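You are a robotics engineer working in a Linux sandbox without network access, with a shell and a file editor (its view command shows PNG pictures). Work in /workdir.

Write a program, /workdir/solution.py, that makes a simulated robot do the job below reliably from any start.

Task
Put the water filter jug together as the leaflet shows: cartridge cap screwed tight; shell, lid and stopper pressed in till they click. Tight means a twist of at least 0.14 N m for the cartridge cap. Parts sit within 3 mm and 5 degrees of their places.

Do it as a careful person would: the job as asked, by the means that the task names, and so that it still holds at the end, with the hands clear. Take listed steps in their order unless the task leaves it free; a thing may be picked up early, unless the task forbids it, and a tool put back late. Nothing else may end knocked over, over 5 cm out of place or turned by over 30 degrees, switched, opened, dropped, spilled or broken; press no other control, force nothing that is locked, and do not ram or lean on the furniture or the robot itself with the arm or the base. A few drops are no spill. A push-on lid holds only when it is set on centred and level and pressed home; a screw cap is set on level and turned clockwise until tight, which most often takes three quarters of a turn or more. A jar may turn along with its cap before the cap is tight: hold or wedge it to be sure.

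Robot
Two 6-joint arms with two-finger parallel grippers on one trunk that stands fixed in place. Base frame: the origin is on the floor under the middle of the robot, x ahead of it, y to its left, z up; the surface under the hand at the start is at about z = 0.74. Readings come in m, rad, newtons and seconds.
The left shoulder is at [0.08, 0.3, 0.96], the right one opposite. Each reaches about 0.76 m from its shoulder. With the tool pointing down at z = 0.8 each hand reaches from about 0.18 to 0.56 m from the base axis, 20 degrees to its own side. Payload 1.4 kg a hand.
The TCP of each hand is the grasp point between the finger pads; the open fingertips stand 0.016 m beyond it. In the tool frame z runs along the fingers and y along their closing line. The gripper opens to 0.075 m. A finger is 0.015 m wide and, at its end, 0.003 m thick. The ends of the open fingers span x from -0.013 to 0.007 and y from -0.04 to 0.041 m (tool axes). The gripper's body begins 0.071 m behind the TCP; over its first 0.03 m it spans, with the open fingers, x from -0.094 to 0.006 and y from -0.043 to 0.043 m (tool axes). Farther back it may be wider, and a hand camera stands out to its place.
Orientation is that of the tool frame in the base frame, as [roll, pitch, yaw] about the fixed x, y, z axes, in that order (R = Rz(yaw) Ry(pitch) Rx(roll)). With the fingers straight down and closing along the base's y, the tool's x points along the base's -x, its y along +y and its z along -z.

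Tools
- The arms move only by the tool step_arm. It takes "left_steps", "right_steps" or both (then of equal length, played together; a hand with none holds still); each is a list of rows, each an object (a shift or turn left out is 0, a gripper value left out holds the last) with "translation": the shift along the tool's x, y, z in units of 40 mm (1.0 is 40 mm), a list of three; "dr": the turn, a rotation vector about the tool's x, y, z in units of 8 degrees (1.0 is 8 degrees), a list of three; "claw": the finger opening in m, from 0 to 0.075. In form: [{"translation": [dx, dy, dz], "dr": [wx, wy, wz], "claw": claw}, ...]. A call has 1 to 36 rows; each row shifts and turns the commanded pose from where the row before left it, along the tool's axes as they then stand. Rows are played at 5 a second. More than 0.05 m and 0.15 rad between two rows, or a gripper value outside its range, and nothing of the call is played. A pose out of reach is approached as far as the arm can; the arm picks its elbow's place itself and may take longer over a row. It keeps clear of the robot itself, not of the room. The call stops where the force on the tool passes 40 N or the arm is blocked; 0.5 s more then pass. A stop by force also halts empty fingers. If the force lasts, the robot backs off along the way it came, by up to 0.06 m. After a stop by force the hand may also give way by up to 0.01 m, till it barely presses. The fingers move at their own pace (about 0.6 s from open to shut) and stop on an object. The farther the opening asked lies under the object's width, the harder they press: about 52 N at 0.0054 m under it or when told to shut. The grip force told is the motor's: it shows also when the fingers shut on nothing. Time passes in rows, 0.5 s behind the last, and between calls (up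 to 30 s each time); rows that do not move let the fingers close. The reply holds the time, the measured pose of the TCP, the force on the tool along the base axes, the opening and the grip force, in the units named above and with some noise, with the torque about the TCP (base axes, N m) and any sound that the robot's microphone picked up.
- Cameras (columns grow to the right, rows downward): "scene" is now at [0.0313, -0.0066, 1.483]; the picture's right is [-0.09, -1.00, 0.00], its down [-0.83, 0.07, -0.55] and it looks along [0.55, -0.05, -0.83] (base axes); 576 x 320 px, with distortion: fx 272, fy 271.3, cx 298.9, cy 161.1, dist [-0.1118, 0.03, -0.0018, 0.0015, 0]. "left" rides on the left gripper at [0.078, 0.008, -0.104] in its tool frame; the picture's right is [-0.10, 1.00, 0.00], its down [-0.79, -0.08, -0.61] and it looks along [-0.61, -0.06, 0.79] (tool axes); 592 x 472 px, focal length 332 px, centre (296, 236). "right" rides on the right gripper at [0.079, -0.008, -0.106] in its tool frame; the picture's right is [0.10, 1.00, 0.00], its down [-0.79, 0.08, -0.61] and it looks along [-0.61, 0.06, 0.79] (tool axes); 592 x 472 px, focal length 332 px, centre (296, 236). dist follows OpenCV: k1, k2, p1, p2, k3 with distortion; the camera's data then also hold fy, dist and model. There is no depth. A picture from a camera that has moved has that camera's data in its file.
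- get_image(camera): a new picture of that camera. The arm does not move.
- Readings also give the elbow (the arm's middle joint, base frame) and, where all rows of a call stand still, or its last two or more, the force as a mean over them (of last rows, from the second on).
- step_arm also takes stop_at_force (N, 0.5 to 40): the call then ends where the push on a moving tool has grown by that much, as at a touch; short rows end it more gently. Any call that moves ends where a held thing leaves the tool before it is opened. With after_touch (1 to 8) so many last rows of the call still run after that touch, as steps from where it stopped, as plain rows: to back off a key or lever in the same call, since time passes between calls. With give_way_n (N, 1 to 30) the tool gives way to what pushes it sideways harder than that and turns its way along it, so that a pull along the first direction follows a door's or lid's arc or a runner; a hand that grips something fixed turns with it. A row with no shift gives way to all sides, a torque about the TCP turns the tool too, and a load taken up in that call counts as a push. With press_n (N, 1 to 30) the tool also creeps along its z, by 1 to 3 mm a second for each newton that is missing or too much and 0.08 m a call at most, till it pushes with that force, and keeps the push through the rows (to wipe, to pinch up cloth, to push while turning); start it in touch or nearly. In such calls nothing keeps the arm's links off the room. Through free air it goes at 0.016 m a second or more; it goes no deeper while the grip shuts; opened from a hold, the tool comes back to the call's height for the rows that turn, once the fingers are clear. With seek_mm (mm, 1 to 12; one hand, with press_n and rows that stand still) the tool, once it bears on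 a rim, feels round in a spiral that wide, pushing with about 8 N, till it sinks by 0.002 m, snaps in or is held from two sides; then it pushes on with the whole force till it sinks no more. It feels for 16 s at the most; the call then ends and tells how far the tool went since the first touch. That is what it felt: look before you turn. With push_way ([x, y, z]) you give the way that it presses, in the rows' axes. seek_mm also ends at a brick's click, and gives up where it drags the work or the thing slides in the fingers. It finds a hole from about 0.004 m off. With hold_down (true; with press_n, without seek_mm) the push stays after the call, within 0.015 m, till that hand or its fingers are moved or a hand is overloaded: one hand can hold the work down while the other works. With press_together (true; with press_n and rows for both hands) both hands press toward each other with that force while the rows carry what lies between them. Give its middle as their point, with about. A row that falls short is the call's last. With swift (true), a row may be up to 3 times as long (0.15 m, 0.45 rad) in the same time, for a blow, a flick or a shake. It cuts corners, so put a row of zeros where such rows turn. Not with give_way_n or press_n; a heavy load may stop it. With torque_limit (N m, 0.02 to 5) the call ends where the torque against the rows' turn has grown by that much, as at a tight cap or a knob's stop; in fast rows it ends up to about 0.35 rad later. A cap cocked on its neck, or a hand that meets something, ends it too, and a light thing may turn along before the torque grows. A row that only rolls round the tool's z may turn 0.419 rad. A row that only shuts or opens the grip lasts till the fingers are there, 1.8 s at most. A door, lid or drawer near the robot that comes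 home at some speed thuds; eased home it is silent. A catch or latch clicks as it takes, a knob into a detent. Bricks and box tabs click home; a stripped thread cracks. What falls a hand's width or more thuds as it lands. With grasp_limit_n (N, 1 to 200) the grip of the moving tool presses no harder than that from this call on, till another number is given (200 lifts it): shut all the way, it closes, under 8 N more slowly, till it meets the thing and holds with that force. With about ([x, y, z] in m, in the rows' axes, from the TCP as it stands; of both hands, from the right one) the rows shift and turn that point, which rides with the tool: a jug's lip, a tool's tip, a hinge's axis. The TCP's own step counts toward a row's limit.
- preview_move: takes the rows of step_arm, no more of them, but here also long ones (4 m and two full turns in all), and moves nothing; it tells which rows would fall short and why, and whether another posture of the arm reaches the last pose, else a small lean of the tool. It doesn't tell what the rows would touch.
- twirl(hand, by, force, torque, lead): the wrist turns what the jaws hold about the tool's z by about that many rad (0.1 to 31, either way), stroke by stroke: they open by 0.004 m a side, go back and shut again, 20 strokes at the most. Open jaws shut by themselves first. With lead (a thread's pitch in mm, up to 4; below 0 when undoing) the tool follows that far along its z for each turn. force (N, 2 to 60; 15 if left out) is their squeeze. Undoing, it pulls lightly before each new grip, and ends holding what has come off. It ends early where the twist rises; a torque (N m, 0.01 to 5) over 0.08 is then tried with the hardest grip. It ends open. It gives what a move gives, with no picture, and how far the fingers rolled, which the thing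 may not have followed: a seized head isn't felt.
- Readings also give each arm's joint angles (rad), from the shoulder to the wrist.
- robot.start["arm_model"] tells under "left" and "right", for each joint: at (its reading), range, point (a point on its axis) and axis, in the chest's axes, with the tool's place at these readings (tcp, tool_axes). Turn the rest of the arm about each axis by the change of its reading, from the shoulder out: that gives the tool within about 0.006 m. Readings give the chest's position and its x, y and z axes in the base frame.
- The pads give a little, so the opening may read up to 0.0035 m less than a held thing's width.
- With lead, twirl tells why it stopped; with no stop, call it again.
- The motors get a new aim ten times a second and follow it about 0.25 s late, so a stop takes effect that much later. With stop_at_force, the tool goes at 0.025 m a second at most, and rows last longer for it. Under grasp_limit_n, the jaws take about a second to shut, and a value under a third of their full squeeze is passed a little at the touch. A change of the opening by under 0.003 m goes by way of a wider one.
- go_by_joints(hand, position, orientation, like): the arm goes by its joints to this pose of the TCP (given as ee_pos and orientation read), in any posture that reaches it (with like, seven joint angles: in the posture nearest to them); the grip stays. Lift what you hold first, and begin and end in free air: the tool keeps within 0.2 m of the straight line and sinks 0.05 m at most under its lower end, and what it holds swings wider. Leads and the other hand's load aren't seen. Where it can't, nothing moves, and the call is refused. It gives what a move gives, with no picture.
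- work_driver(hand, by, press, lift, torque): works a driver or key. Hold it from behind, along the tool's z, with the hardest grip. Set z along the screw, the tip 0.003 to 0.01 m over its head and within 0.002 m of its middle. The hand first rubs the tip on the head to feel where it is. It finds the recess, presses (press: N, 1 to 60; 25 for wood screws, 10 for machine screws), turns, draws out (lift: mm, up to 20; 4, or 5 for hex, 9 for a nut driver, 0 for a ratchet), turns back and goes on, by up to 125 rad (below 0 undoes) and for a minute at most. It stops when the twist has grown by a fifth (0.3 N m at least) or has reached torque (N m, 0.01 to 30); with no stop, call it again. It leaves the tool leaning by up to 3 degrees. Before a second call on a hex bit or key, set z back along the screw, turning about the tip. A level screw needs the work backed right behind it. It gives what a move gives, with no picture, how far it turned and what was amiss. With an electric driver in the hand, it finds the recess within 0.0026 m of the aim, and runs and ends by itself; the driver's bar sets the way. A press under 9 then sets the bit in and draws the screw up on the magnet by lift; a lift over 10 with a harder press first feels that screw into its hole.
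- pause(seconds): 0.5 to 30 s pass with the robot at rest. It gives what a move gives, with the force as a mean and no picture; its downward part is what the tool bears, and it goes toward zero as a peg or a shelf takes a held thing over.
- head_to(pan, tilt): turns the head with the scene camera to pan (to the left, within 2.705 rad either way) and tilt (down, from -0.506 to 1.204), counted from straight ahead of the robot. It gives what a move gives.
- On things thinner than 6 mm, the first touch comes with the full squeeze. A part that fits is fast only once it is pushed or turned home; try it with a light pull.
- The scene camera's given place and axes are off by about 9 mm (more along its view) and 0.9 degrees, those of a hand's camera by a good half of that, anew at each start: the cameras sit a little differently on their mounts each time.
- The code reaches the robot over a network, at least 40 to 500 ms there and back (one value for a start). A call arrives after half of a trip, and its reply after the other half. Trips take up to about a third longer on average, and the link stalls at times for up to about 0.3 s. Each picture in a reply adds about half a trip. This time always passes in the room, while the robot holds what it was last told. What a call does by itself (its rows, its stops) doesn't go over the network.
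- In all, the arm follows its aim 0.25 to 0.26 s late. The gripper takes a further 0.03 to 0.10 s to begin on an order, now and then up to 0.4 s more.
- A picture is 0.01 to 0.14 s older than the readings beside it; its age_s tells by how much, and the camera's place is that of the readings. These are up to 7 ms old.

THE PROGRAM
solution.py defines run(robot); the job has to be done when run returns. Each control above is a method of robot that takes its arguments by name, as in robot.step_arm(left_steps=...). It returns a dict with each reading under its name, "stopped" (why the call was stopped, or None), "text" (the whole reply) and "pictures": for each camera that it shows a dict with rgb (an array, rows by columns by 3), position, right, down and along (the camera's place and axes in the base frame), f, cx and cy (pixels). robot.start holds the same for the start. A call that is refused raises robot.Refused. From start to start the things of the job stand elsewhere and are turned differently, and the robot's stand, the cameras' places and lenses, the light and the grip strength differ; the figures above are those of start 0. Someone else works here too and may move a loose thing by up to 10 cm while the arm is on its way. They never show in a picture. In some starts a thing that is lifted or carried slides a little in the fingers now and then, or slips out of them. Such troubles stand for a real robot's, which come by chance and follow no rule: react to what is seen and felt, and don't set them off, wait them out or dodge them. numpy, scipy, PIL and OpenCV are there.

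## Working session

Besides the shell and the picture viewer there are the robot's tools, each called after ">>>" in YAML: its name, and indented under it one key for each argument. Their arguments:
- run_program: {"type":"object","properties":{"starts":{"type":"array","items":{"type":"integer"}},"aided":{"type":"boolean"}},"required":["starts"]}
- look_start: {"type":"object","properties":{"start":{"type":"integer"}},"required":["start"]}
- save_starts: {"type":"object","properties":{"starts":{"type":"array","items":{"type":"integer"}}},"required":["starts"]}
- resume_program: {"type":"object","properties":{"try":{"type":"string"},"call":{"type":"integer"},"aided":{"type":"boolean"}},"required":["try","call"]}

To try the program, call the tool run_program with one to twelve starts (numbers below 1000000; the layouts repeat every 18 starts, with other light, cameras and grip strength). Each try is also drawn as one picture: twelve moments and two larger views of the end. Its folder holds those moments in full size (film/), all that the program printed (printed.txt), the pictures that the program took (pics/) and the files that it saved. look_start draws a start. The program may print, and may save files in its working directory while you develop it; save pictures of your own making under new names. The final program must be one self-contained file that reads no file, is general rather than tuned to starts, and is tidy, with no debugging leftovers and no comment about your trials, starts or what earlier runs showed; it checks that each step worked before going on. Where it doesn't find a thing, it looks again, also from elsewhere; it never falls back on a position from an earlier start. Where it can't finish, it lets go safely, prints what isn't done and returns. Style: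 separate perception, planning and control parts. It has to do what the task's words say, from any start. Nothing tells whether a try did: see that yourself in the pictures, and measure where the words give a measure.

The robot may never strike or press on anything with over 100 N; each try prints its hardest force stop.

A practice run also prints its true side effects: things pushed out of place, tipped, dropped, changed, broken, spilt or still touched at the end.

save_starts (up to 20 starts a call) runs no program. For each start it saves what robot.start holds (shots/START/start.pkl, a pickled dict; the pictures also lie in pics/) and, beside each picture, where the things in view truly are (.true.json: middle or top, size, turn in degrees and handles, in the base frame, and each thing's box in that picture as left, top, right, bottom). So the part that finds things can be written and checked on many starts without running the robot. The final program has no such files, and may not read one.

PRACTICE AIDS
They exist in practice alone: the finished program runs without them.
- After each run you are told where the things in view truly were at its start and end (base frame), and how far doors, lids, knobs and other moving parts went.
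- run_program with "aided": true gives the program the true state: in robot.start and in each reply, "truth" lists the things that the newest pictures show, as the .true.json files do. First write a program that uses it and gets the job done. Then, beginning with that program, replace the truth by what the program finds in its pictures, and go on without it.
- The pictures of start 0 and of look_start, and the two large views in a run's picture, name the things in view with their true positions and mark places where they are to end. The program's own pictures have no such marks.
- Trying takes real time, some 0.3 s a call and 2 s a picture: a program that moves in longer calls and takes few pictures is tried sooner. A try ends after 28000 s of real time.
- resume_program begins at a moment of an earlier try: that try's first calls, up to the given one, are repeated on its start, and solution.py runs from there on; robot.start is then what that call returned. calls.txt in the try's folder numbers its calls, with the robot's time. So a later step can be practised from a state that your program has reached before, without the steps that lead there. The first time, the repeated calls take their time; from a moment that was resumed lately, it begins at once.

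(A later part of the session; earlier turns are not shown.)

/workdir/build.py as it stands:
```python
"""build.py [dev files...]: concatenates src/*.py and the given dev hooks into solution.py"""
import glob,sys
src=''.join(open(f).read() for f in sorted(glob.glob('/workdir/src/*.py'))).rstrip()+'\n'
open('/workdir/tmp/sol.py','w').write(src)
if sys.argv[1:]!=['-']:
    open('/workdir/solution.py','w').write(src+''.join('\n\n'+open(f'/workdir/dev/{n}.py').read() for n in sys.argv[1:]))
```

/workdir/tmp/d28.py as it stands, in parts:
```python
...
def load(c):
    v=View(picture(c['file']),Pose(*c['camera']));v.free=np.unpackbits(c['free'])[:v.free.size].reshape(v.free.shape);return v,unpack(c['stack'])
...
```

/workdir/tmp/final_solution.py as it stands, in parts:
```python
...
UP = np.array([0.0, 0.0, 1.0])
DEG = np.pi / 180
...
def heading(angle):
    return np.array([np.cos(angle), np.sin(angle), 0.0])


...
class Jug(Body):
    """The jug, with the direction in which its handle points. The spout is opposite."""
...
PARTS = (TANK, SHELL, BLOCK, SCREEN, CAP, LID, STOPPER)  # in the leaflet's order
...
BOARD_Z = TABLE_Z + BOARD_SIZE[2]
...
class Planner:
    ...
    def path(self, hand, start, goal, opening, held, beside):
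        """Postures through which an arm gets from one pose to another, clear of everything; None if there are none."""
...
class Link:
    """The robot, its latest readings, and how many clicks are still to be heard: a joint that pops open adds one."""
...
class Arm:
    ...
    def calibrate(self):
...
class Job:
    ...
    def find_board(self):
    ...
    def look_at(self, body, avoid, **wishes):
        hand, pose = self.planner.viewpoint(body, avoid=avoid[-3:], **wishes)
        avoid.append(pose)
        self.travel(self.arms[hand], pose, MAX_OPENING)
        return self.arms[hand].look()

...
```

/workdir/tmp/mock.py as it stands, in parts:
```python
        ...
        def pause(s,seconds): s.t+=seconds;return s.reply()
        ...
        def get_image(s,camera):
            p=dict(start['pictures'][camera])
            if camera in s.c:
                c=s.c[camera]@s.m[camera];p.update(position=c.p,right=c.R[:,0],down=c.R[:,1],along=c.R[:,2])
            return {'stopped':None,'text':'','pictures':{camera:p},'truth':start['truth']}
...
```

```bash
cd /workdir; sed -n 420,900p src/70_job.py
```

```text
            if len(offsets) == 2:
                return np.linalg.lstsq(normals, offsets, rcond=0.3)[0]
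        raise Trouble("the jug's wall is not to be seen")

    def centre_tank(self, topmost):
        """The tank has some play in the jug: slides it to the middle by the lid's neck.
        The joints' own play swallows some of each slide, and the next one allows for that."""
        swallowed, way = 0.4 * MM, np.zeros(3)
        for attempt in range(5):
            offset = self.measure_tank()
            if norm(offset) < max(CENTRED[topmost], 0.55 * MM * attempt):
                return
            swallowed, way = np.clip(swallowed + 0.6 * offset @ way, 0, 2 * MM), unit(offset)
            arm, held, fix = self.take_hold(LID)
            closing = arm.pose.R[:, 1]
            pulled = closing * (closing @ flat(fix.place_of(arm.pose, held).top))  # by the fingers as they shut
            at_ease, shift = arm.aim, -offset - swallowed * way - pulled
            arm.steady(arm.pose.shifted(shift), held.top, tries=10)
            arm.glide([at_ease.shifted(shift)])
            self.let_go(arm)
            arm.back_off(headroom(LID) + 0.015 * UP)
            self.latch(topmost)
        raise Trouble("the tank does not stay in the middle of the jug")

    def latch(self, part):
        """Presses on a part while a click is due. One that sits in its place and stays silent is noted."""
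        if part.press is None:
            return
        for force in (FIRM_PUSH, FIRM_PUSH + 8):
            for push in (self.press, self.reseat):
                if self.link.clicks_due:
                    push(part, force)
        if self.link.clicks_due:
            self.link.clicks_due = 0
            print(f"Not certain: the {part.name} sits in its place, but no click was heard.")

    # ---------------------------------------------------------------- the whole job

    def fit(self, part):
        if part not in self.scene.inserted:
            self.insert(self.fetch(part))
        if part is CAP:
            self.screw()
        self.latch(part)
        if part in CENTRED:
            self.centre_tank(part)

    def free_hands(self):
        """Takes both hands away from the work, and sets down what they hold."""
        for arm in self.arms.values():
            self.withdraw(arm)
        for arm in self.arms.values():
            if arm.held:
                self.put_down(arm, self.planner.laying_aside(arm.hand, arm.held))
            self.park(arm)

    def recover(self):
        """Frees the hands after a step that failed, and finds out what has become of the jug and the next part."""
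        self.free_hands()
        part = next((part for part in PARTS if part not in self.done), None)
        on_table = part in self.scene.loose and not on_jug(self.scene.loose[part])
        self.survey()
        if part and not on_table:
            self.examine_jug(part)

    def persevere(self, step, *arguments):
        for attempt in range(ATTEMPTS):
            try:
                if attempt and self.scene:
                    self.recover()
                return step(*arguments)
            except Trouble:
                if attempt == ATTEMPTS - 1:
                    raise

    def finish(self):
        """Leaves both hands empty and clear. What can't be carried to a free place is let down where it is."""
        for attempt in range(4):
            try:
                for arm in self.arms.values():
                    if arm.held and attempt > 1:
                        arm.lower(arm.pose.shifted((TABLE_Z - arm.pose.p[2]) * UP), arm.held.centre)
                        self.let_go(arm)
                return self.free_hands()
            except Trouble as trouble:
                print(f"The hands are not clear yet ({trouble}).")

    def run(self):
        try:
            self.unfold()
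            self.persevere(self.get_bearings)
            for part in PARTS:
                self.persevere(self.fit, part)
                self.done.append(part)
        except Trouble as trouble:
            missing = ", ".join(f"the {part.name}" for part in PARTS if part not in self.done)
            print(f"Not done: {missing} ({trouble}).")
        if self.scene:
            self.finish()


def run(robot):
    Job(robot).run()
```

```bash
cd /workdir; grep -n "TRUTH\|twist\|screw" runs/033_start158/log.txt | grep -A3 -B1 "cap \[\|twist" | cut -c1-330 | sed -n 1,50p; cat > solution.py <<'E'
def run(robot):
    r = robot.get_image(camera="scene")
    for src in (robot.start, r):
        for t in src.get("truth", []):
            if any(w in t["name"] for w in ("jug", "tank", "cartridge", "carbon", "screen", "stopper")):
                print({k: v for k, v in t.items() if k not in ("box", "size", "handles", "boxes")})
        print()
E
```

```text
179:[287 t439]   TRUTH jug [342.   89.5] -90.0 | tank [ 2.  -0.5  0. ] y58 t0 | cartridge shell [  2.   -0.5 -33.5] y153 t0 | carbon block [  2.   -1.5 -30. ] y-108 t0 | screen [ 3.  -0.5 32.5] y-68 t0
198:[307 t475]   TRUTH jug [342.   89.5] -90.0 | tank [ 2.  -0.5  0. ] y58 t0 | cartridge shell [  2.   -0.5 -33.5] y153 t0 | carbon block [  2.   -1.5 -30. ] y-108 t0 | screen [ 3.  -0.5 32.5] y-68 t0 | cartridge cap [  3.  -15.5  87.6] y-121 t5
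203:[311 t481]   TRUTH jug [342.   89.5] -90.0 | tank [ 2.  -0.5  0. ] y58 t0 | cartridge shell [  2.   -0.5 -33.5] y153 t0 | carbon block [  2.   -1.5 -30. ] y-108 t0 | screen [ 3.  -0.5 32.5] y-68 t0 | cartridge cap [ 3.  -1.5 46.7] y-121 t1
210:[329 t504]   TRUTH jug [342.   89.5] -90.0 | tank [2.  0.5 0. ] y58 t0 | cartridge shell [  2.    0.5 -33.5] y153 t0 | carbon block [  2.   -1.5 -30. ] y-108 t0 | screen [ 3.  -0.5 32.5] y-68 t0 | cartridge cap [ 1.   1.5 48.6] y-120 t0
218:[349 t530]   TRUTH jug [342.   89.5] -90.0 | tank [-1.  -2.5  0. ] y58 t0 | cartridge shell [ -1.   -2.5 -33.5] y152 t0 | carbon block [ -1.   -1.5 -30. ] y-109 t0 | screen [-1.  -1.5 32.5] y-71 t0 | cartridge cap [-1.  -2.5 34.7] y-120 t0
221:[349 t530] screw
225:[352 t542]   TRUTH jug [342.   89.5] -90.0 | tank [-1.  -2.5  0. ] y58 t0 | cartridge shell [ -1.   -2.5 -33.5] y152 t0 | carbon block [ -1.   -1.5 -30. ] y-109 t0 | screen [-1.  -1.5 32.5] y-71 t0 | cartridge cap [-1.  -2.5 34.7] y-120 t0
228:[356 t547]   TRUTH jug [342.   89.5] -90.0 | tank [-1.  -2.5  0. ] y58 t0 | cartridge shell [ -1.   -2.5 -33.5] y152 t0 | carbon block [ -1.   -1.5 -30. ] y-109 t0 | screen [-1.  -1.5 32.5] y-71 t0 | cartridge cap [-1.  -2.5 34.7] y-120 t0
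229:[371 t567]   twist 20:2 20:10 20:4 20:3
233:[376 t577]   TRUTH jug [342.   89.5] -90.0 | tank [ 0.  -2.5  0. ] y58 t0 | cartridge shell [  0.   -2.5 -33.5] y152 t0 | carbon block [ -1.   -1.5 -30. ] y-109 t0 | screen [ 0.  -1.5 32.5] y-71 t0 | cartridge cap [ 0.  -2.5 34.7] y160 t0
234:[387 t592]   twist 20:5 20:-2 20:6 20:12
238:[392 t602]   TRUTH jug [343.   89.5] -90.0 | tank [-1.  -2.5  0. ] y57 t0 | cartridge shell [ -1.   -2.5 -33.5] y152 t0 | carbon block [ -2.   -1.5 -30. ] y-109 t0 | screen [-1.  -0.5 32.5] y-71 t0 | cartridge cap [-1.  -2.5 33.7] y81 t0
239:[403 t617]   twist 20:11 20:3 20:11 20:4
243:[408 t627]   TRUTH jug [343.   90.5] -90.0 | tank [ 0.  -3.5  0. ] y57 t0 | cartridge shell [  0.   -3.5 -33.5] y151 t0 | carbon block [ -2.   -2.5 -30. ] y-109 t0 | screen [ 0.  -1.5 32.5] y-71 t0 | cartridge cap [ 0.  -3.5 32.7] y2 t0
244:[418 t642]   twist 20:5 20:10 20:3 20:6
248:[423 t651]   TRUTH jug [343.4  90.5] -91.0 | tank [-0.4 -2.5  0. ] y57 t0 | cartridge shell [ -0.4  -2.5 -33.5] y151 t0 | carbon block [ -2.4  -2.5 -30. ] y-109 t0 | screen [-0.4 -1.5 32.5] y-72 t0 | cartridge cap [-0.4 -2.5 32.7] y-79 t0
249:[434 t667]   twist 20:6 20:6 20:2 20:7
253:[439 t677]   TRUTH jug [343.4  90.5] -91.0 | tank [ 0.6 -2.5  0. ] y57 t0 | cartridge shell [  0.6  -2.5 -33.5] y151 t0 | carbon block [ -2.4  -2.5 -30. ] y-109 t0 | screen [ 0.6 -0.5 32.5] y-72 t0 | cartridge cap [ 0.6 -2.5 31.7] y-159 t0
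254:[451 t692]   twist 20:4 20:4 20:7 20:4
258:[457 t703]   TRUTH jug [343.4  90.5] -91.0 | tank [ 0.6 -0.5  0. ] y56 t0 | cartridge shell [  0.6  -0.5 -33.5] y151 t0 | carbon block [ -2.4  -2.5 -30. ] y-109 t0 | screen [ 0.6  0.5 32.5] y-72 t0 | cartridge cap [ 0.6 -0.5 30.7] y121 t0
260:[467 t717]   twist 20:6 20:20 19:17 7:STOP
264:[474 t727]   TRUTH jug [344.3  92.5] -93.0 | tank [ 1.7 -3.5  0. ] y56 t0 | cartridge shell [  1.7  -3.5 -33.5] y147 t0 | carbon block [ -3.3  -4.5 -30. ] y-109 t0 | screen [ 1.7 -2.5 32.5] y-76 t0 | cartridge cap [ 1.7 -3.5 30.7] y54 t0
266:[480 t736]   twist 1:STOP
270:[485 t739]   TRUTH jug [345.9  90.5] -92.0 | tank [ 2.1 -2.5  0. ] y57 t0 | cartridge shell [  2.1  -2.5 -33.5] y147 t0 | carbon block [ -4.9  -2.5 -30. ] y-109 t0 | screen [ 2.1 -1.5 32.5] y-76 t0 | cartridge cap [ 2.1 -2.5 30.7] y54 t0
272:[492 t749]   twist 1:STOP
276:[497 t754]   TRUTH jug [347.4  89.5] -91.0 | tank [ 2.6 -1.5  0. ] y57 t0 | cartridge shell [  2.6  -1.5 -33.5] y146 t0 | carbon block [ -6.4  -1.5 -30. ] y-109 t0 | screen [ 2.6 -1.5 32.5] y-76 t0 | cartridge cap [ 2.6 -1.5 30.7] y53 t0
313:[543 t830]   TRUTH jug [347.4  89.5] -91.0 | tank [ 2.6 -1.5  0. ] y57 t0 | cartridge shell [  2.6  -1.5 -33.5] y146 t0 | carbon block [ -6.4  -1.5 -30. ] y-109 t0 | screen [ 2.6 -1.5 32.5] y-76 t0 | cartridge cap [ 2.6 -1.5 30.7] y53 t0 | lid [-0.4  7.5 85. ] y-103 t4
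318:[547 t836]   TRUTH jug [347.4  89.5] -91.0 | tank [ 2.6 -1.5  0. ] y57 t0 | cartridge shell [  2.6  -1.5 -33.5] y146 t0 | carbon block [ -6.4  -1.5 -30. ] y-109 t0 | screen [ 2.6 -1.5 32.5] y-76 t0 | cartridge cap [ 2.6 -1.5 30.7] y53 t0 | lid [ 1.6 -0.5 80. ] y-103 t1
327:[576 t865]   TRUTH jug [347.4  89.5] -91.0 | tank [ 2.6 -1.5  0. ] y57 t0 | cartridge shell [  2.6  -1.5 -33.5] y146 t0 | carbon block [ -6.4  -1.5 -30. ] y-109 t0 | screen [ 2.6 -1.5 32.5] y-76 t0 | cartridge cap [ 2.6 -1.5 30.7] y53 t0 | lid [ 2.6 -1.5 64. ] y-103 t0
333:[579 t876]   TRUTH jug [347.4  89.5] -91.0 | tank [ 2.6 -1.5  0. ] y57 t0 | cartridge shell [  2.6  -1.5 -33.5] y146 t0 | carbon block [ -6.4  -1.5 -30. ] y-109 t0 | screen [ 2.6 -1.5 32.5] y-76 t0 | cartridge cap [ 2.6 -1.5 30.7] y53 t0 | lid [ 2.6 -1.5 64. ] y-103 t0
337:[582 t888]   TRUTH jug [347.4  89.5] -91.0 | tank [ 2.6 -1.5  0. ] y57 t0 | cartridge shell [  2.6  -1.5 -33.5] y146 t0 | carbon block [ -6.4  -1.5 -30. ] y-109 t0 | screen [ 2.6 -1.5 32.5] y-76 t0 | cartridge cap [ 2.6 -1.5 30.7] y53 t0 | lid [ 2.6 -1.5 64. ] y-103 t0
342:[584 t892]   TRUTH jug [347.4  89.5] -91.0 | tank [ 2.6 -1.5  0. ] y57 t0 | cartridge shell [  2.6  -1.5 -33.5] y146 t0 | carbon block [ -6.4  -1.5 -30. ] y-109 t0 | screen [ 2.6 -1.5 32.5] y-76 t0 | cartridge cap [ 2.6 -1.5 30.7] y53 t0 | lid [ 2.6 -1.5 64. ] y-103 t0
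350:[587 t896]   TRUTH jug [347.4  89.5] -91.0 | tank [ 2.6 -1.5  0. ] y57 t0 | cartridge shell [  2.6  -1.5 -33.5] y146 t0 | carbon block [ -6.4  -1.5 -30. ] y-109 t0 | screen [ 2.6 -1.5 32.5] y-76 t0 | cartridge cap [ 2.6 -1.5 30.7] y53 t0 | lid [ 2.6 -1.5 64. ] y-103 t0
355:[602 t923]   TRUTH jug [347.4  89.5] -91.0 | tank [-0.4  0.5  0. ] y57 t0 | cartridge shell [ -0.4   0.5 -33.5] y146 t0 | carbon block [ -6.4  -1.5 -30. ] y-109 t0 | screen [ 2.6 -1.5 32.5] y-76 t0 | cartridge cap [-0.4  0.5 30.7] y53 t0 | lid [-0.4  0.5 64. ] y-104 t0
359:[605 t935]   TRUTH jug [347.4  89.5] -91.0 | tank [-0.4  0.5  0. ] y57 t0 | cartridge shell [ -0.4   0.5 -33.5] y146 t0 | carbon block [ -6.4  -1.5 -30. ] y-109 t0 | screen [ 2.6 -1.5 32.5] y-76 t0 | cartridge cap [-0.4  0.5 30.7] y53 t0 | lid [-0.4  0.5 64. ] y-104 t0
376:[622 t968]   TRUTH jug [347.4  89.5] -91.0 | tank [-0.4  0.5  0. ] y57 t0 | cartridge shell [ -0.4   0.5 -33.5] y146 t0 | carbon block [ -6.4  -1.5 -30. ] y-109 t0 | screen [ 2.6 -1.5 32.5] y-76 t0 | cartridge cap [-0.4  0.5 30.7] y53 t0 | lid [-0.4  0.5 64. ] y-104 t0 | stopper [ -4.4  12.5 110.7] y-164 t5
381:[625 t972]   TRUTH jug [347.4  89.5] -91.0 | tank [-0.4  0.5  0. ] y57 t0 | cartridge shell [ -0.4   0.5 -33.5] y146 t0 | carbon block [ -6.4  -1.5 -30. ] y-109 t0 | screen [ 2.6 -1.5 32.5] y-76 t0 | cartridge cap [-0.4  0.5 30.7] y53 t0 | lid [-0.4  0.5 64. ] y-104 t0 | stopper [ 0.6  0.5 97.7] y-163 t1
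390:[640 t986]   TRUTH jug [347.4  89.5] -91.0 | tank [0.6 0.5 0. ] y57 t0 | cartridge shell [  0.6   0.5 -33.5] y146 t0 | carbon block [ -6.4  -1.5 -30. ] y-109 t0 | screen [ 2.6 -1.5 32.5] y-76 t0 | cartridge cap [ 0.6  0.5 30.7] y53 t0 | lid [ 0.6  0.5 64. ] y-104 t0 | stopper [ 0.6  0.5 82.7] y-163 t0
398:[643 t997]   TRUTH jug [347.4  89.5] -91.0 | tank [0.6 0.5 0. ] y57 t0 | cartridge shell [  0.6   0.5 -33.5] y146 t0 | carbon block [ -6.4  -1.5 -30. ] y-109 t0 | screen [ 2.6 -1.5 32.5] y-76 t0 | cartridge cap [ 0.6  0.5 30.7] y53 t0 | lid [ 0.6  0.5 64. ] y-104 t0 | stopper [ 0.6  0.5 82.7] y-163 t0
402:[646 t1010]   TRUTH jug [347.4  89.5] -91.0 | tank [0.6 0.5 0. ] y57 t0 | cartridge shell [  0.6   0.5 -33.5] y146 t0 | carbon block [ -6.4  -1.5 -30. ] y-109 t0 | screen [ 2.6 -1.5 32.5] y-76 t0 | cartridge cap [ 0.6  0.5 30.7] y53 t0 | lid [ 0.6  0.5 64. ] y-104 t0 | stopper [ 0.6  0.5 82.7] y-163 t0
```

>>> resume_program:
  try: "034_start204"
  call: 790
  aided: true

```text
start 204: the program ran to its end; ended at 1398 s after 1 calls; force stops 0; side effects: none; picture: runs/035_start204/film.png
truly, at the start (base frame, m): filter tank middle [0.522, 0.295, 0.792], turned -90.0 degrees; carbon block middle [0.639, 0.052, 0.771], turned -80.0 degrees; filter screen middle [0.397, -0.129, 0.766], turned 145.0 degrees; cartridge shell middle [0.644, -0.156, 0.777], turned -159.0 degrees; cartridge cap middle [0.537, -0.212, 0.762], turned -169.0 degrees; tank lid middle [0.442, 0.474, 0.769], turned 53.0 degrees; filler stopper middle [0.598, 0.461, 0.77], turned 77.0 degrees; filter jug middle [0.492, 0.115, 0.841], turned -90.0 degrees
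truly, at the end (base frame, m): filter tank middle [0.487, 0.148, 0.912], turned -104.0 degrees; tank lid middle [0.487, 0.148, 0.954], turned -19.0 degrees; filler stopper middle [0.487, 0.148, 0.973], turned 37.0 degrees
{'name': 'filter tank', 'centre': [0.487, 0.148, 0.912], 'yaw': -104.0, 'tilt': 0, 'foot_top_z': [0.876, 0.948]}
{'name': 'carbon block', 'centre': [0.486, 0.149, 0.877], 'yaw': -115.0, 'tilt': 0, 'foot_top_z': [0.846, 0.908]}
{'name': 'filter screen', 'centre': [0.488, 0.149, 0.918], 'yaw': 152.0, 'tilt': 0, 'foot_top_z': [0.908, 0.928]}
{'name': 'cartridge shell', 'centre': [0.487, 0.148, 0.88], 'yaw': -68.0, 'tilt': 0, 'foot_top_z': [0.842, 0.917]}
{'name': 'cartridge cap', 'centre': [0.487, 0.148, 0.92], 'yaw': 89.0, 'tilt': 0, 'foot_top_z': [0.907, 0.933]}
{'name': 'tank lid', 'centre': [0.487, 0.148, 0.954], 'yaw': -19.0, 'tilt': 0, 'foot_top_z': [0.94, 0.968]}
{'name': 'filler stopper', 'centre': [0.487, 0.148, 0.973], 'yaw': 37.0, 'tilt': 0, 'foot_top_z': [0.958, 0.987]}

{'name': 'filter tank', 'centre': [0.487, 0.148, 0.912], 'yaw': -104.0, 'tilt': 0, 'foot_top_z': [0.876, 0.948]}
{'name': 'carbon block', 'centre': [0.486, 0.149, 0.877], 'yaw': -115.0, 'tilt': 0, 'foot_top_z': [0.846, 0.908]}
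{'name': 'filter screen', 'centre': [0.488, 0.149, 0.918], 'yaw': 152.0, 'tilt': 0, 'foot_top_z': [0.908, 0.928]}
{'name': 'cartridge shell', 'centre': [0.487, 0.148, 0.88], 'yaw': -68.0, 'tilt': 0, 'foot_top_z': [0.842, 0.917]}
{'name': 'cartridge cap', 'centre': [0.487, 0.148, 0.92], 'yaw': 89.0, 'tilt': 0, 'foot_top_z': [0.907, 0.933]}
{'name': 'tank lid', 'centre': [0.487, 0.148, 0.954], 'yaw': -19.0, 'tilt': 0, 'foot_top_z': [0.94, 0.968]}
{'name': 'filler stopper', 'centre': [0.487, 0.148, 0.973], 'yaw': 37.0, 'tilt': 0, 'foot_top_z': [0.958, 0.987]}
```

```bash
cd /workdir; sed -n 1,110p src/60_control.py
```

```text
# ======================================================================================
# Control: one arm
# ======================================================================================

TWIST_STEP = 5 * DEG
USUAL_SAG = 3.5 * MM


class Link:
    """The robot, its latest readings, and how many clicks are still to be heard: a joint that pops open adds one."""

    def __init__(self, robot):
        self.robot, self.readings, self.clicks_due = robot, dict(robot.start), 0

    def call(self, tool, **arguments):
        try:
            reply = getattr(self.robot, tool)(**arguments)
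        except self.robot.Refused as refusal:
            raise Trouble(f"the robot refused a move: {refusal}")
        self.readings.update(reply)
        heard = " ".join(line for line in reply["text"].splitlines() if line.startswith("heard"))
        self.clicks_due = max(0, self.clicks_due + heard.count("pop") - heard.count("snap") - heard.count("click"))
        return reply

    def picture(self, camera):
        return self.call("get_image", camera=camera)["pictures"][camera]


def eased(count):
    """Shares of a way for so many rows, slow at both ends."""
    speed = np.minimum(np.minimum(np.arange(count), np.arange(count)[::-1]) + 1, 3)
    return np.cumsum(speed) / speed.sum()


class Arm:
    def __init__(self, link, hand):
        self.link, self.hand = link, hand
        self.aim = self.pose  # the commanded pose, which the soft joints trail
        self.held = None  # the part in the fingers, in the tool frame
        self.stated_mount = self.mount = None

    @property
    def pose(self):
        turn = Rotation.from_euler("xyz", self.link.readings[f"{self.hand}_orientation"])
        return Pose(turn.as_matrix(), self.link.readings[f"{self.hand}_ee_pos"])

    @property
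    def sag(self):
        return max(0.0, self.aim.p[2] - self.pose.p[2])

    @property
    def opening(self):
        return float(self.link.readings[f"{self.hand}_grip_width"])

    @property
    def torque(self):
        return np.array(self.link.readings[f"{self.hand}_wrist_torque"], float)

    def play(self, poses, claw=None, **options):
        """Commands poses row by row. Gives why the robot stopped, or None."""
        now, commanded, *slacks = (slack_at(self.hand, pose) for pose in (self.pose, self.aim, *poses))
        if min(slacks) < min(0.0, now, commanded) - 0.02:
            raise Trouble("the pose is out of reach")
        poses = [a.toward(b, (i + 1) / count) for a, b in zip([self.aim, *poses], poses)
                 for count in [1 + int(max(np.divide(a.gap(b), (0.045, 0.14))))] for i in range(count)]
        for first in range(0, len(poses), 36):
            rows = []
            for pose in poses[first:first + 36]:
                step = self.aim.inverse() @ pose
                rows.append({"translation": (step.p / 0.04).tolist(), "dr": (rotvec(step.R) / (8 * DEG)).tolist()})
                self.aim = pose
            if claw is not None:
                rows[0]["claw"] = float(np.clip(claw, 0, MAX_OPENING))
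            stopped = self.link.call("step_arm", **{f"{self.hand}_steps": rows}, **options)["stopped"]
            if stopped:
                self.aim = self.pose
                return stopped
        return None

    def glide(self, poses, claw=None):
        """Commands poses on a way that should be free."""
        stopped = self.play(poses, claw)
        if stopped:
            raise Trouble(f"the arm was stopped ({stopped})")

    def line(self, goal, pace=0.012):
        goal = within_reach(self.hand, goal)
        distance, angle = self.aim.gap(goal)
        count = int(np.ceil(max(distance / pace, angle / (5 * pace), 1)))
        self.glide([self.aim.toward(goal, share) for share in eased(count + 2 * (count > 1))])

    def back_off(self, shift):
        """Takes the hand away by a shift. It stops short where the joints require it."""
        goals = (within_reach(self.hand, self.aim.shifted(share * shift)) for share in (1, 0.7, 0.4))
        self.line(next((goal for goal in goals if slack_at(self.hand, goal) > 0), self.aim))

    def follow(self, route, claw=None):
        """Goes through postures, and checks the commanded pose against the readings at the end."""
        joints = np.vstack([np.linspace(a, b, 25) for a, b in zip(route, route[1:])])
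        poses = poses_at(self.hand, joints)
        pace = (0.025, 0.1) if self.held else (0.036, 0.125)
        length = np.cumsum([0] + [max(np.divide(a.gap(b), pace)) + 1e-9 for a, b in zip(poses, poses[1:])])
        marks = eased(int(length[-1]) + 3) * length[-1]
        self.glide(poses_at(self.hand, np.array([np.interp(marks, length, column) for column in joints.T]).T), claw)
        if self.aim.gap(self.pose)[0] > 0.025:
            raise Trouble("something holds the hand back")
        self.aim = self.aim.toward(self.pose, 0.25)

    def settle(self, goal, tolerance=0.8 * MM, point=np.zeros(3), tries=6):
        """Nudges the command until a point of the tool is, by the readings, where the goal has it."""
```

```bash
cd /workdir; cat > dev/endprobe.py <<'E'
cv2.setNumThreads(1)
def run(robot):
    seen={}
    _call=Link.call
    def call(self,tool,**kw):
        r=_call(self,tool,**kw)
        if tool=='get_image':
            names=[t['name'] for t in r.get('truth',[])]
            print(kw['camera'],'jug' if 'filter jug' in names else '-',end='; ')
            for t in r.get('truth',[]): seen[t['name']]=t
        return r
    Link.call=call
    robot.start={**robot.start,**robot.pause(seconds=.5)}
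    job=Job(robot)
    try:
        for arm in job.arms.values(): arm.calibrate()
        job.scene=job.find_board();job.planner=Planner(job.scene)
        job.scene.jug=Jug(np.r_[seen['filter tank']['centre'][:2],BOARD_Z],UP,heading(-np.pi/2))
        job.scene.inserted=list(PARTS)
        tried=[]
        for lean in (30,45,55):
            if 'filter jug' in seen: break
            job.look_at(job.scene.jug,tried,lean=lean*DEG,distance=.24)
    except Exception as e:
        import traceback;print(traceback.format_exc()[-600:])
    print()
    for n in ('filter jug','filter tank','cartridge shell','carbon block','filter screen','cartridge cap','tank lid','filler stopper'):
        t=seen.get(n)
        print(n,t and (t['centre'],t['yaw'],t.get('tilt'),t.get('foot_top_z')))
    if 'filter jug' in seen:
        j=seen['filter jug'];o=np.array(j['centre'])-.0245*heading(j['yaw']*DEG)
        print('OFFSET mm',np.round((np.array(seen['filter tank']['centre'])-o)[:2]*1000,1))
E
python build.py endprobe
```

```text
(no output)
```

>>> resume_program:
  try: "034_start204"
  call: 790
  aided: true

```text
start 204: the program ran to its end; ended at 1416 s after 13 calls; force stops 0; side effects: none; picture: runs/036_start204/film.png
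truly, at the start (base frame, m): filter tank middle [0.522, 0.295, 0.792], turned -90.0 degrees; carbon block middle [0.639, 0.052, 0.771], turned -80.0 degrees; filter screen middle [0.397, -0.129, 0.766], turned 145.0 degrees; cartridge shell middle [0.644, -0.156, 0.777], turned -159.0 degrees; cartridge cap middle [0.537, -0.212, 0.762], turned -169.0 degrees; tank lid middle [0.442, 0.474, 0.769], turned 53.0 degrees; filler stopper middle [0.598, 0.461, 0.77], turned 77.0 degrees; filter jug middle [0.492, 0.115, 0.841], turned -90.0 degrees
truly, at the end (base frame, m): filter tank middle [0.487, 0.148, 0.912], turned -104.0 degrees; cartridge shell middle [0.487, 0.148, 0.88], turned -68.0 degrees; tank lid middle [0.487, 0.148, 0.954], turned -19.0 degrees; filler stopper middle [0.487, 0.148, 0.973], turned 37.0 degrees; filter jug middle [0.481, 0.124, 0.841], turned -104.0 degrees; filter board middle [0.492, 0.14, 0.748], turned -90.0 degrees
left -; left -; right -; right -; scene -; right jug; 
filter jug ([0.481, 0.124, 0.841], -104.0, 0, [0.756, 0.926])
filter tank ([0.487, 0.148, 0.912], -104.0, 0, [0.876, 0.948])
cartridge shell ([0.487, 0.148, 0.88], -68.0, 0, [0.842, 0.917])
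carbon block None
filter screen None
cartridge cap None
tank lid ([0.487, 0.148, 0.954], -19.0, 0, [0.94, 0.968])
filler stopper ([0.487, 0.148, 0.973], 37.0, 0, [0.958, 0.987])
OFFSET mm [0.1 0.2]
```

```bash
cd /workdir; sed -i "s/^    seen={}$/    seen={t['name']:t for t in robot.start.get('truth',[]) if t['name']!='filter jug'}/" dev/endprobe.py; python build.py endprobe
```

```text
(no output)
```

>>> resume_program:
  try: "034_start210"
  call: 614
  aided: true

```text
start 210: the program ran to its end; ended at 1049 s after 13 calls; force stops 0; side effects: none; picture: runs/037_start210/film.png
truly, at the start (base frame, m): filter tank middle [0.522, 0.145, 0.792], turned -90.0 degrees; carbon block middle [0.593, -0.317, 0.787], turned -113.0 degrees; filter screen middle [0.351, -0.08, 0.75], turned -127.0 degrees; cartridge shell middle [0.411, -0.223, 0.793], turned -4.0 degrees; cartridge cap middle [0.503, -0.315, 0.769], turned -135.0 degrees; tank lid middle [0.42, 0.332, 0.765], turned -64.0 degrees; filler stopper middle [0.627, 0.291, 0.754], turned 37.0 degrees; filter jug middle [0.492, -0.035, 0.841], turned -90.0 degrees; filter board middle [0.492, -0.01, 0.748], turned -90.0 degrees; red napkin middle [0.753, 0.462, 0.775], its own corners [[0.711, 0.451, 0.753], [0.802, 0.397, 0.746], [0.88, 0.463, 0.763], [0.707, 0.568, 0.745]], 40% lying open
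truly, at the end (base frame, m): filter tank middle [0.481, -0.024, 0.912], turned -92.0 degrees; cartridge shell middle [0.481, -0.024, 0.88], turned -6.0 degrees; tank lid middle [0.481, -0.024, 0.954], turned -147.0 degrees; filler stopper middle [0.481, -0.024, 0.973], turned 27.0 degrees; filter jug middle [0.475, -0.046, 0.841], turned -101.0 degrees; filter board middle [0.492, -0.01, 0.748], turned -90.0 degrees
left -; left -; right -; right -; scene -; left jug; 
filter jug ([0.475, -0.046, 0.841], -101.0, 0, [0.756, 0.926])
filter tank ([0.481, -0.024, 0.912], -92.0, 0, [0.876, 0.948])
cartridge shell ([0.481, -0.024, 0.88], -6.0, 0, [0.842, 0.917])
carbon block ([0.481, -0.024, 0.877], 106.0, 0, [0.846, 0.908])
filter screen ([0.48, -0.024, 0.918], -155.0, 0, [0.908, 0.928])
cartridge cap ([0.481, -0.024, 0.92], 67.0, 0, [0.907, 0.933])
tank lid ([0.481, -0.024, 0.954], -147.0, 0, [0.94, 0.968])
filler stopper ([0.481, -0.024, 0.973], 27.0, 0, [0.958, 0.987])
OFFSET mm [ 1.3 -2. ]
```

>>> resume_program:
  try: "034_start207"
  call: 702
  aided: true

```text
start 207: the program ran to its end; ended at 1167 s after 13 calls; force stops 0; side effects: none; picture: runs/038_start207/film.png
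truly, at the start (base frame, m): filter tank middle [0.472, 0.245, 0.792], turned -90.0 degrees; carbon block middle [0.285, -0.006, 0.761], turned 88.0 degrees; filter screen middle [0.461, -0.276, 0.75], turned -151.0 degrees; cartridge shell middle [0.594, -0.125, 0.777], turned -166.0 degrees; cartridge cap middle [0.35, -0.171, 0.769], turned -7.0 degrees; tank lid middle [0.388, 0.43, 0.768], turned -92.0 degrees; filler stopper middle [0.303, 0.141, 0.754], turned -178.0 degrees; filter jug middle [0.442, 0.065, 0.841], turned -90.0 degrees; filter board middle [0.442, 0.09, 0.748], turned -90.0 degrees; filter leaflet middle [0.786, 0.2, 0.873], turned -70.0 degrees; red napkin middle [0.703, 0.562, 0.775], its own corners [[0.661, 0.551, 0.753], [0.752, 0.497, 0.746], [0.83, 0.563, 0.763], [0.657, 0.668, 0.745]], 40% lying open
truly, at the end (base frame, m): filter tank middle [0.433, 0.101, 0.912], turned -99.0 degrees; cartridge shell middle [0.433, 0.101, 0.88], turned -80.0 degrees; tank lid middle [0.433, 0.101, 0.954], turned -175.0 degrees; filler stopper middle [0.433, 0.101, 0.973], turned -148.0 degrees; filter jug middle [0.432, 0.077, 0.841], turned -94.0 degrees; filter board middle [0.442, 0.09, 0.748], turned -90.0 degrees
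left -; left -; right -; right -; scene -; right jug; 
filter jug ([0.432, 0.077, 0.841], -94.0, 0, [0.756, 0.926])
filter tank ([0.433, 0.101, 0.912], -99.0, 0, [0.876, 0.948])
cartridge shell ([0.433, 0.101, 0.88], -80.0, 0, [0.842, 0.917])
carbon block ([0.433, 0.101, 0.877], 124.0, 180, [0.846, 0.908])
filter screen ([0.432, 0.102, 0.918], -125.0, 0, [0.908, 0.928])
cartridge cap ([0.433, 0.101, 0.92], -167.0, 0, [0.907, 0.933])
tank lid ([0.433, 0.101, 0.954], -175.0, 0, [0.94, 0.968])
filler stopper ([0.433, 0.101, 0.973], -148.0, 0, [0.958, 0.987])
OFFSET mm [-0.7 -0.4]
```

>>> resume_program:
  try: "034_start205"
  call: 681
  aided: true

```text
start 205: the program ran to its end; ended at 1179 s after 13 calls; force stops 0; side effects: none; picture: runs/039_start205/film.png
truly, at the start (base frame, m): filter tank middle [0.564, 0.258, 0.792], turned -104.0 degrees; carbon block middle [0.422, -0.07, 0.787], turned -116.0 degrees; filter screen middle [0.611, -0.22, 0.762], turned -106.0 degrees; cartridge shell middle [0.678, -0.105, 0.77], turned 85.0 degrees; cartridge cap middle [0.507, -0.269, 0.761], turned 10.0 degrees; tank lid middle [0.458, 0.443, 0.765], turned -172.0 degrees; filler stopper middle [0.432, 0.297, 0.77], turned -128.0 degrees; filter jug middle [0.492, 0.065, 0.841], turned -90.0 degrees; filter board middle [0.492, 0.09, 0.748], turned -90.0 degrees; filter leaflet middle [0.821, 0.143, 0.873], turned -103.0 degrees
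truly, at the end (base frame, m): filter tank middle [0.489, 0.093, 0.912], turned -113.0 degrees; cartridge shell middle [0.489, 0.093, 0.88], turned 140.0 degrees; tank lid middle [0.489, 0.093, 0.954], turned 132.0 degrees; filler stopper middle [0.489, 0.093, 0.973], turned -158.0 degrees; filter jug middle [0.489, 0.07, 0.841], turned -89.0 degrees; filter board middle [0.492, 0.09, 0.748], turned -90.0 degrees
left -; left -; right -; right -; scene -; right jug; 
filter jug ([0.489, 0.07, 0.841], -89.0, 0, [0.756, 0.926])
filter tank ([0.489, 0.093, 0.912], -113.0, 0, [0.876, 0.948])
cartridge shell ([0.489, 0.093, 0.88], 140.0, 0, [0.842, 0.917])
carbon block ([0.488, 0.093, 0.877], -153.0, 0, [0.846, 0.908])
filter screen ([0.49, 0.093, 0.918], -48.0, 0, [0.908, 0.928])
cartridge cap ([0.489, 0.093, 0.92], -104.0, 0, [0.907, 0.933])
tank lid ([0.489, 0.093, 0.954], 132.0, 0, [0.94, 0.968])
filler stopper ([0.489, 0.093, 0.973], -158.0, 0, [0.958, 0.987])
OFFSET mm [ 0.4 -1.5]
```

>>> resume_program:
  try: "034_start206"
  call: 695
  aided: true

```text
start 206: the program ran to its end; ended at 1058 s after 13 calls; force stops 0; side effects: none; picture: runs/040_start206/film.png
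truly, at the start (base frame, m): filter tank middle [0.642, 0.142, 0.785], turned -3.0 degrees; carbon block middle [0.33, 0.087, 0.761], turned -91.0 degrees; filter screen middle [0.354, -0.195, 0.75], turned 138.0 degrees; cartridge shell middle [0.35, -0.039, 0.777], turned -169.0 degrees; cartridge cap middle [0.578, -0.317, 0.769], turned 78.0 degrees; tank lid middle [0.424, 0.212, 0.77], turned 176.0 degrees; filler stopper middle [0.508, 0.347, 0.754], turned 50.0 degrees; filter jug middle [0.492, -0.035, 0.841], turned -90.0 degrees; filter board middle [0.492, -0.01, 0.748], turned -90.0 degrees; red napkin middle [0.753, 0.462, 0.775], its own corners [[0.711, 0.451, 0.753], [0.802, 0.397, 0.746], [0.88, 0.463, 0.763], [0.707, 0.568, 0.745]], 40% lying open
truly, at the end (base frame, m): filter tank middle [0.498, -0.011, 0.912], turned -30.0 degrees; cartridge shell middle [0.498, -0.011, 0.88], turned 163.0 degrees; tank lid middle [0.498, -0.011, 0.954], turned 144.0 degrees; filler stopper middle [0.498, -0.011, 0.973], turned 60.0 degrees; filter jug middle [0.496, -0.033, 0.841], turned -92.0 degrees; filter board middle [0.492, -0.01, 0.748], turned -90.0 degrees
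left -; left -; right -; right -; scene -; left jug; 
filter jug ([0.496, -0.033, 0.841], -92.0, 0, [0.756, 0.926])
filter tank ([0.498, -0.011, 0.912], -30.0, 0, [0.876, 0.948])
cartridge shell ([0.498, -0.011, 0.88], 163.0, 0, [0.842, 0.917])
carbon block ([0.496, -0.01, 0.877], -149.0, 0, [0.846, 0.908])
filter screen ([0.498, -0.01, 0.918], -171.0, 0, [0.908, 0.928])
cartridge cap ([0.498, -0.011, 0.92], -91.0, 0, [0.907, 0.933])
tank lid ([0.498, -0.011, 0.954], 144.0, 0, [0.94, 0.968])
filler stopper ([0.498, -0.011, 0.973], 60.0, 0, [0.958, 0.987])
OFFSET mm [ 1.1 -2.5]
```

```bash
cd /workdir; python build.py; md5sum solution.py
```

```text
49d42ae87002a8c0e1c379970ecdf2e0  solution.py
```

```bash
cd /workdir; grep -n -i "block" src/10_parts.py src/30_scene.py src/50_planning.py src/20_vision.py | head -30; grep -n -i "revers\|symm\|either" src/*.py | head; ls; ls *.md notes* 2>/dev/null; grep -n "def tank_offset" -A32 src/*.py | cut -d- -f3- | cut -c1-150
```

```text
src/10_parts.py:225:BLOCK = Part("carbon block", "black",
src/10_parts.py:248:PARTS = (TANK, SHELL, BLOCK, SCREEN, CAP, LID, STOPPER)  # in the leaflet's order
src/30_scene.py:122:    return [(match, turned_over(body) if body.shape is BLOCK and body.axis[2] < 0 else body) for match, (body,) in fits]
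src/50_planning.py:149:        alike = [body, turned_over(body)] if body.shape is BLOCK else [body]
src/50_planning.py:91:        raise Trouble("neither hand can get there")
build.py
dev
lg
log.txt
mkres.py
moves.txt
mv_
pics
rep.py
runs
shots
solution.py
src
start0
tmp
src/30_scene.py:203:def tank_offset(view, stack, handle):
    """Finds the tank with what is on it, and the jug's wall below.
    Gives the match and the tank's offset from the jug's axis."""
    _, stack = locate(view, stack, (), 0.035, 0.05)
    sight = unit(flat(stack[0].foot - view.camera.p))
    shifts = [MM * (farther * sight + higher * UP) for farther in (-8, 0, 8) for higher in (-3, 0, 3)]
    found, stack = best_first(refine(view, [b.shifted(shift) for b in stack], (), (6, 4, 3, 2, 1.5, 1, 1))
                              for shift in shifts)[0]
    _, stack = refine(view, stack, (), (1.5, 1, 1), by_colour=False)
    jug = Jug(stack[0].at(-TANK_OVER_JUG), stack[0].axis, handle)
    starts = [jug.shifted(aside * MM * np.cross(UP, sight)) for aside in (-3, -1.5, 0, 1.5, 3)]
    match, (jug,) = best_first(refine(view, [start], stack, (3, 2, 1.5, 1, 1), (0.005, 0.005, 0.001), 0.02)
                               for start in starts)[0]
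    tank = centred(TANK, stack[0].centre, jug.axis)
    _, (tank,) = refine(view, [tank], stack[1:], (2, 1.5, 1, 1), axis_sd=2e-4, by_colour=False)
    return min(found, match), flat(tank.at(TANK.mouth) - jug.top)


class Fix:
    """Where the fitted tank's underside is for one arm, from a look by its hand. The readings misjudge how
    the hand leans, and the upright tank shows by how much."""

    def __init__(self, tool, tank):
        level = swing(tank.axis, UP)
        self.origin = tool.p + level @ (tank.foot - tool.p)
        self.skew = Pose(tool.R.T @ level @ tool.R)

    def expected(self, tool, body):
        """A body counted from the tank's underside, as the hand's camera should find it."""
        return body.shifted(self.origin).moved(tool @ (tool @ self.skew).inverse())

    def place_of(self, tool, held):
        """A part given in the tool frame, counted from the tank's underside."""
```

```bash
cd /workdir; python - <<'E'
import json,glob
for f in sorted(glob.glob('shots/*/pics/*scene*.true.json'),key=lambda s:int(s.split('/')[1]))[:18]:
    T=json.load(open(f))
    T=T if isinstance(T,list) else T.get('things',T)
    for t in T:
        if t['name']=='carbon block': print(f.split('/')[1],{k:v for k,v in t.items() if k!='name'})
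E
```

```text
0 {'centre': [0.373, -0.276, 0.771], 'size': [0.042, 0.042, 0.062], 'yaw': 171.0, 'tilt': 0, 'foot_top_z': [0.74, 0.802], 'box': [368, 176, 386, 198]}
1 {'centre': [0.283, 0.127, 0.787], 'size': [0.042, 0.042, 0.062], 'yaw': -161.0, 'tilt': 0, 'foot_top_z': [0.756, 0.818], 'box': [261, 215, 277, 234]}
2 {'centre': [0.301, 0.077, 0.771], 'size': [0.042, 0.042, 0.062], 'yaw': -87.0, 'tilt': 0, 'foot_top_z': [0.74, 0.802], 'box': [275, 189, 291, 209]}
3 {'centre': [0.401, -0.169, 0.787], 'size': [0.042, 0.042, 0.062], 'yaw': 15.0, 'tilt': 0, 'foot_top_z': [0.756, 0.818], 'box': [354, 151, 373, 171]}
4 {'centre': [0.57, -0.167, 0.761], 'size': [0.042, 0.042, 0.062], 'yaw': 90.0, 'tilt': 90, 'foot_top_z': [0.731, 0.79], 'box': [378, 102, 392, 122]}
5 {'centre': [0.559, 0.057, 0.771], 'size': [0.042, 0.042, 0.062], 'yaw': -125.0, 'tilt': 0, 'foot_top_z': [0.74, 0.802], 'box': [264, 97, 280, 119]}
6 {'centre': [0.639, 0.052, 0.771], 'size': [0.042, 0.042, 0.062], 'yaw': -80.0, 'tilt': 0, 'foot_top_z': [0.74, 0.802], 'box': [358, 78, 375, 99]}
7 {'centre': [0.422, -0.07, 0.787], 'size': [0.042, 0.042, 0.062], 'yaw': -116.0, 'tilt': 0, 'foot_top_z': [0.756, 0.818], 'box': [374, 147, 393, 168]}
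8 {'centre': [0.33, 0.087, 0.761], 'size': [0.042, 0.042, 0.062], 'yaw': -91.0, 'tilt': 90, 'foot_top_z': [0.736, 0.786], 'box': [282, 220, 303, 247]}
9 {'centre': [0.285, -0.006, 0.761], 'size': [0.042, 0.042, 0.062], 'yaw': 88.0, 'tilt': 90, 'foot_top_z': [0.731, 0.79], 'box': [296, 149, 312, 174]}
10 {'centre': [0.448, -0.199, 0.787], 'size': [0.042, 0.042, 0.062], 'yaw': 93.0, 'tilt': 0, 'foot_top_z': [0.756, 0.818], 'box': [421, 165, 446, 188]}
11 {'centre': [0.392, -0.401, 0.761], 'size': [0.042, 0.042, 0.062], 'yaw': -3.0, 'tilt': 90, 'foot_top_z': [0.733, 0.789], 'box': [413, 154, 437, 168]}
12 {'centre': [0.593, -0.317, 0.787], 'size': [0.042, 0.042, 0.062], 'yaw': -113.0, 'tilt': 0, 'foot_top_z': [0.756, 0.818], 'box': [411, 79, 433, 103]}
13 {'centre': [0.558, -0.184, 0.771], 'size': [0.042, 0.042, 0.062], 'yaw': -50.0, 'tilt': 0, 'foot_top_z': [0.74, 0.802], 'box': [261, 88, 275, 106]}
14 {'centre': [0.414, -0.266, 0.771], 'size': [0.042, 0.042, 0.062], 'yaw': -148.0, 'tilt': 0, 'foot_top_z': [0.74, 0.802], 'box': [433, 159, 459, 184]}
15 {'centre': [0.566, -0.241, 0.761], 'size': [0.042, 0.042, 0.062], 'yaw': 90.0, 'tilt': 90, 'foot_top_z': [0.731, 0.79], 'box': [444, 142, 462, 168]}
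16 {'centre': [0.362, -0.056, 0.787], 'size': [0.042, 0.042, 0.062], 'yaw': -40.0, 'tilt': 0, 'foot_top_z': [0.756, 0.818], 'box': [359, 188, 381, 213]}
17 {'centre': [0.619, -0.163, 0.761], 'size': [0.042, 0.042, 0.062], 'yaw': 93.0, 'tilt': 90, 'foot_top_z': [0.736, 0.786], 'box': [368, 86, 380, 107]}
```

```bash
cd /workdir; sed -n 205,250p src/10_parts.py; cat > tmp/sheet.py <<'E'
import sys,glob,os
from PIL import Image, ImageDraw
def sheet(run,lo,hi,out,w=236,cols=8,kinds=('left','right','scene')):
    fs=[f for f in sorted(glob.glob(f'/workdir/runs/{run}/pics/*.png')) if lo<=int(os.path.basename(f).split('_')[0])<=hi and os.path.basename(f)[:-4].split('_')[1] in kinds]
    h=int(w*472/592);S=Image.new('RGB',(w*cols,h*((len(fs)+cols-1)//cols)))
    for i,f in enumerate(fs):
        im=Image.open(f).convert('RGB')
        if 'scene' in f: im=im.crop((110,0,510,320))
        im=im.resize((w,h),Image.LANCZOS);d=ImageDraw.Draw(im);d.rectangle((0,0,50,12),fill=(0,0,0));d.text((2,0),os.path.basename(f)[:5],fill=(255,255,0))
        S.paste(im,((i%cols)*w,(i//cols)*h))
    S.save(out)
if __name__=='__main__': sheet(sys.argv[1],int(sys.argv[2]),int(sys.argv[3]),sys.argv[4],*map(int,sys.argv[5:]))
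E
python tmp/sheet.py 034_start207 10 999 tmp/s207.png 165 12
```

```text
MAX_OPENING = 0.075
FROM_ABOVE = (-50, -45, -40, -30, -15, 0, 10, 15, 20, 25, 30, 35, 40, 45, 50, 55)
OVER_A_DISC = (*FROM_ABOVE, 60, 70)
OVER_AN_END = (-70, -60, *OVER_A_DISC)
FROM_BELOW = (125, 135, 145, 160, 180, 200, 215, 225, 235)

JUG = Shape("jug", "glass", [(0, 0), (52, 0, 0), (61.1, 3.7), (64.5, 170), (61.8, 170), (58.4, 5.5, 0), (0, 5.5)])
TANK = Part("tank", "white",
            [(26.3, 2.2, 0), (50, 0, 0), (55.1, 4.2), (58.3, 50), (67, 50), (67, 53), (57.5, 53), (58, 72), (55.3, 72),
             (52.6, 4.5, 0), (26.3, 3)],
            seat=0, mouth=50, release=0,
            grips=(Grip(3, 58.5, FROM_ABOVE, wall=56.5), Grip(29.5, 14, FROM_BELOW, wall=41)),
            leans=(-25, 45), rests=(0, 75, 180), rights=(30,))
SHELL = Part("cartridge shell", "blue",
             [(0, 0), (24.2, 0.6), (25.4, 3, 0), (25.3, 37.8), (31, 37.8), (31, 41.8), (25.3, 41.8), (25.4, 75),
              (22.6, 75), (22.6, 3, 0), (0, 3)],
             seat=-34.3, mouth=3, release=-24, grips=(Grip(50.6, 57, OVER_AN_END), Grip(62, 39.8)),
             leans=(-18, 38), rests=(0, 81, 180), rights=(12,), press=44)
BLOCK = Part("carbon block", "black",
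             [(0, 0), (21, 0.8), (21.1, 2, 0), (21.1, 60, 0), (21, 61.1), (0, 62)],
             seat=-30.3, mouth=41, release=-1,
             grips=(Grip(42, 44, OVER_AN_END), Grip(42, 31), Grip(62, 31, [0], lengthwise=True)),
             leans=(-25, 45), rests=(0, 90), rights=(12,))
SCREEN = Part("screen", "white",
              [(0, 0), (20.8, 0, 0), (21.3, 0.4), (21.3, 2.5), (5.8, 2.5), (5.8, 17.9, 0), (5.4, 18.9), (0, 19)],
              seat=32, mouth=41, release=32.5, grips=(Grip(11.4, 7, OVER_A_DISC), Grip(42.6, 1.2)),
              leans=(-25, 45), rests=(0, 134), rights=(25, 55))
CAP = Part("cartridge cap", "white",
           [(0, 23, 0), (26.7, 23, 0), (26.7, 0), (30.05, 0), (30.15, 23.7, 0), (29.5, 25), (0, 26.7)],
           seat=30.5, mouth=41, release=35, grips=(Grip(59, 10.5, OVER_AN_END), Grip(59, 13)),
           leans=(-16, 36), rests=(0, 90, 180), rights=(30,), press=20)
LID = Part("lid", "blue",
           [(18.4, 10.9), (52.2, 7.9, 0), (52.2, 0), (54.4, 0), (54.4, 8.9), (60, 8.9), (60, 11.8), (42, 13.4, 0),
            (22.4, 14.5), (22.4, 28), (18.4, 28)],
           seat=64.7, mouth=72, release=65, grips=(Grip(43.8, 17, OVER_A_DISC), Grip(2.5, 6, FROM_BELOW, wall=53.3)),
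           leans=(21, 45), rests=(0, 180), rights=(25, 72), press=36)
STOPPER = Part("stopper", "white",
               [(0, 0), (16.5, 0), (16.5, 9.8), (22, 9.8), (21.8, 12.3), (8.8, 12.7), (8.8, 27, 0), (8.3, 28.6),
                (0, 28.6)],
               seat=83.4, mouth=92.7, release=84, grips=(Grip(17.6, 15.5, OVER_A_DISC), Grip(44, 11)),
               leans=(-25, 45), rests=(0, 61, 129), rights=(20, 42), press=0)
PARTS = (TANK, SHELL, BLOCK, SCREEN, CAP, LID, STOPPER)  # in the leaflet's order
CLICKING = (SHELL, LID, STOPPER)
TANK_OVER_JUG = 0.120
```

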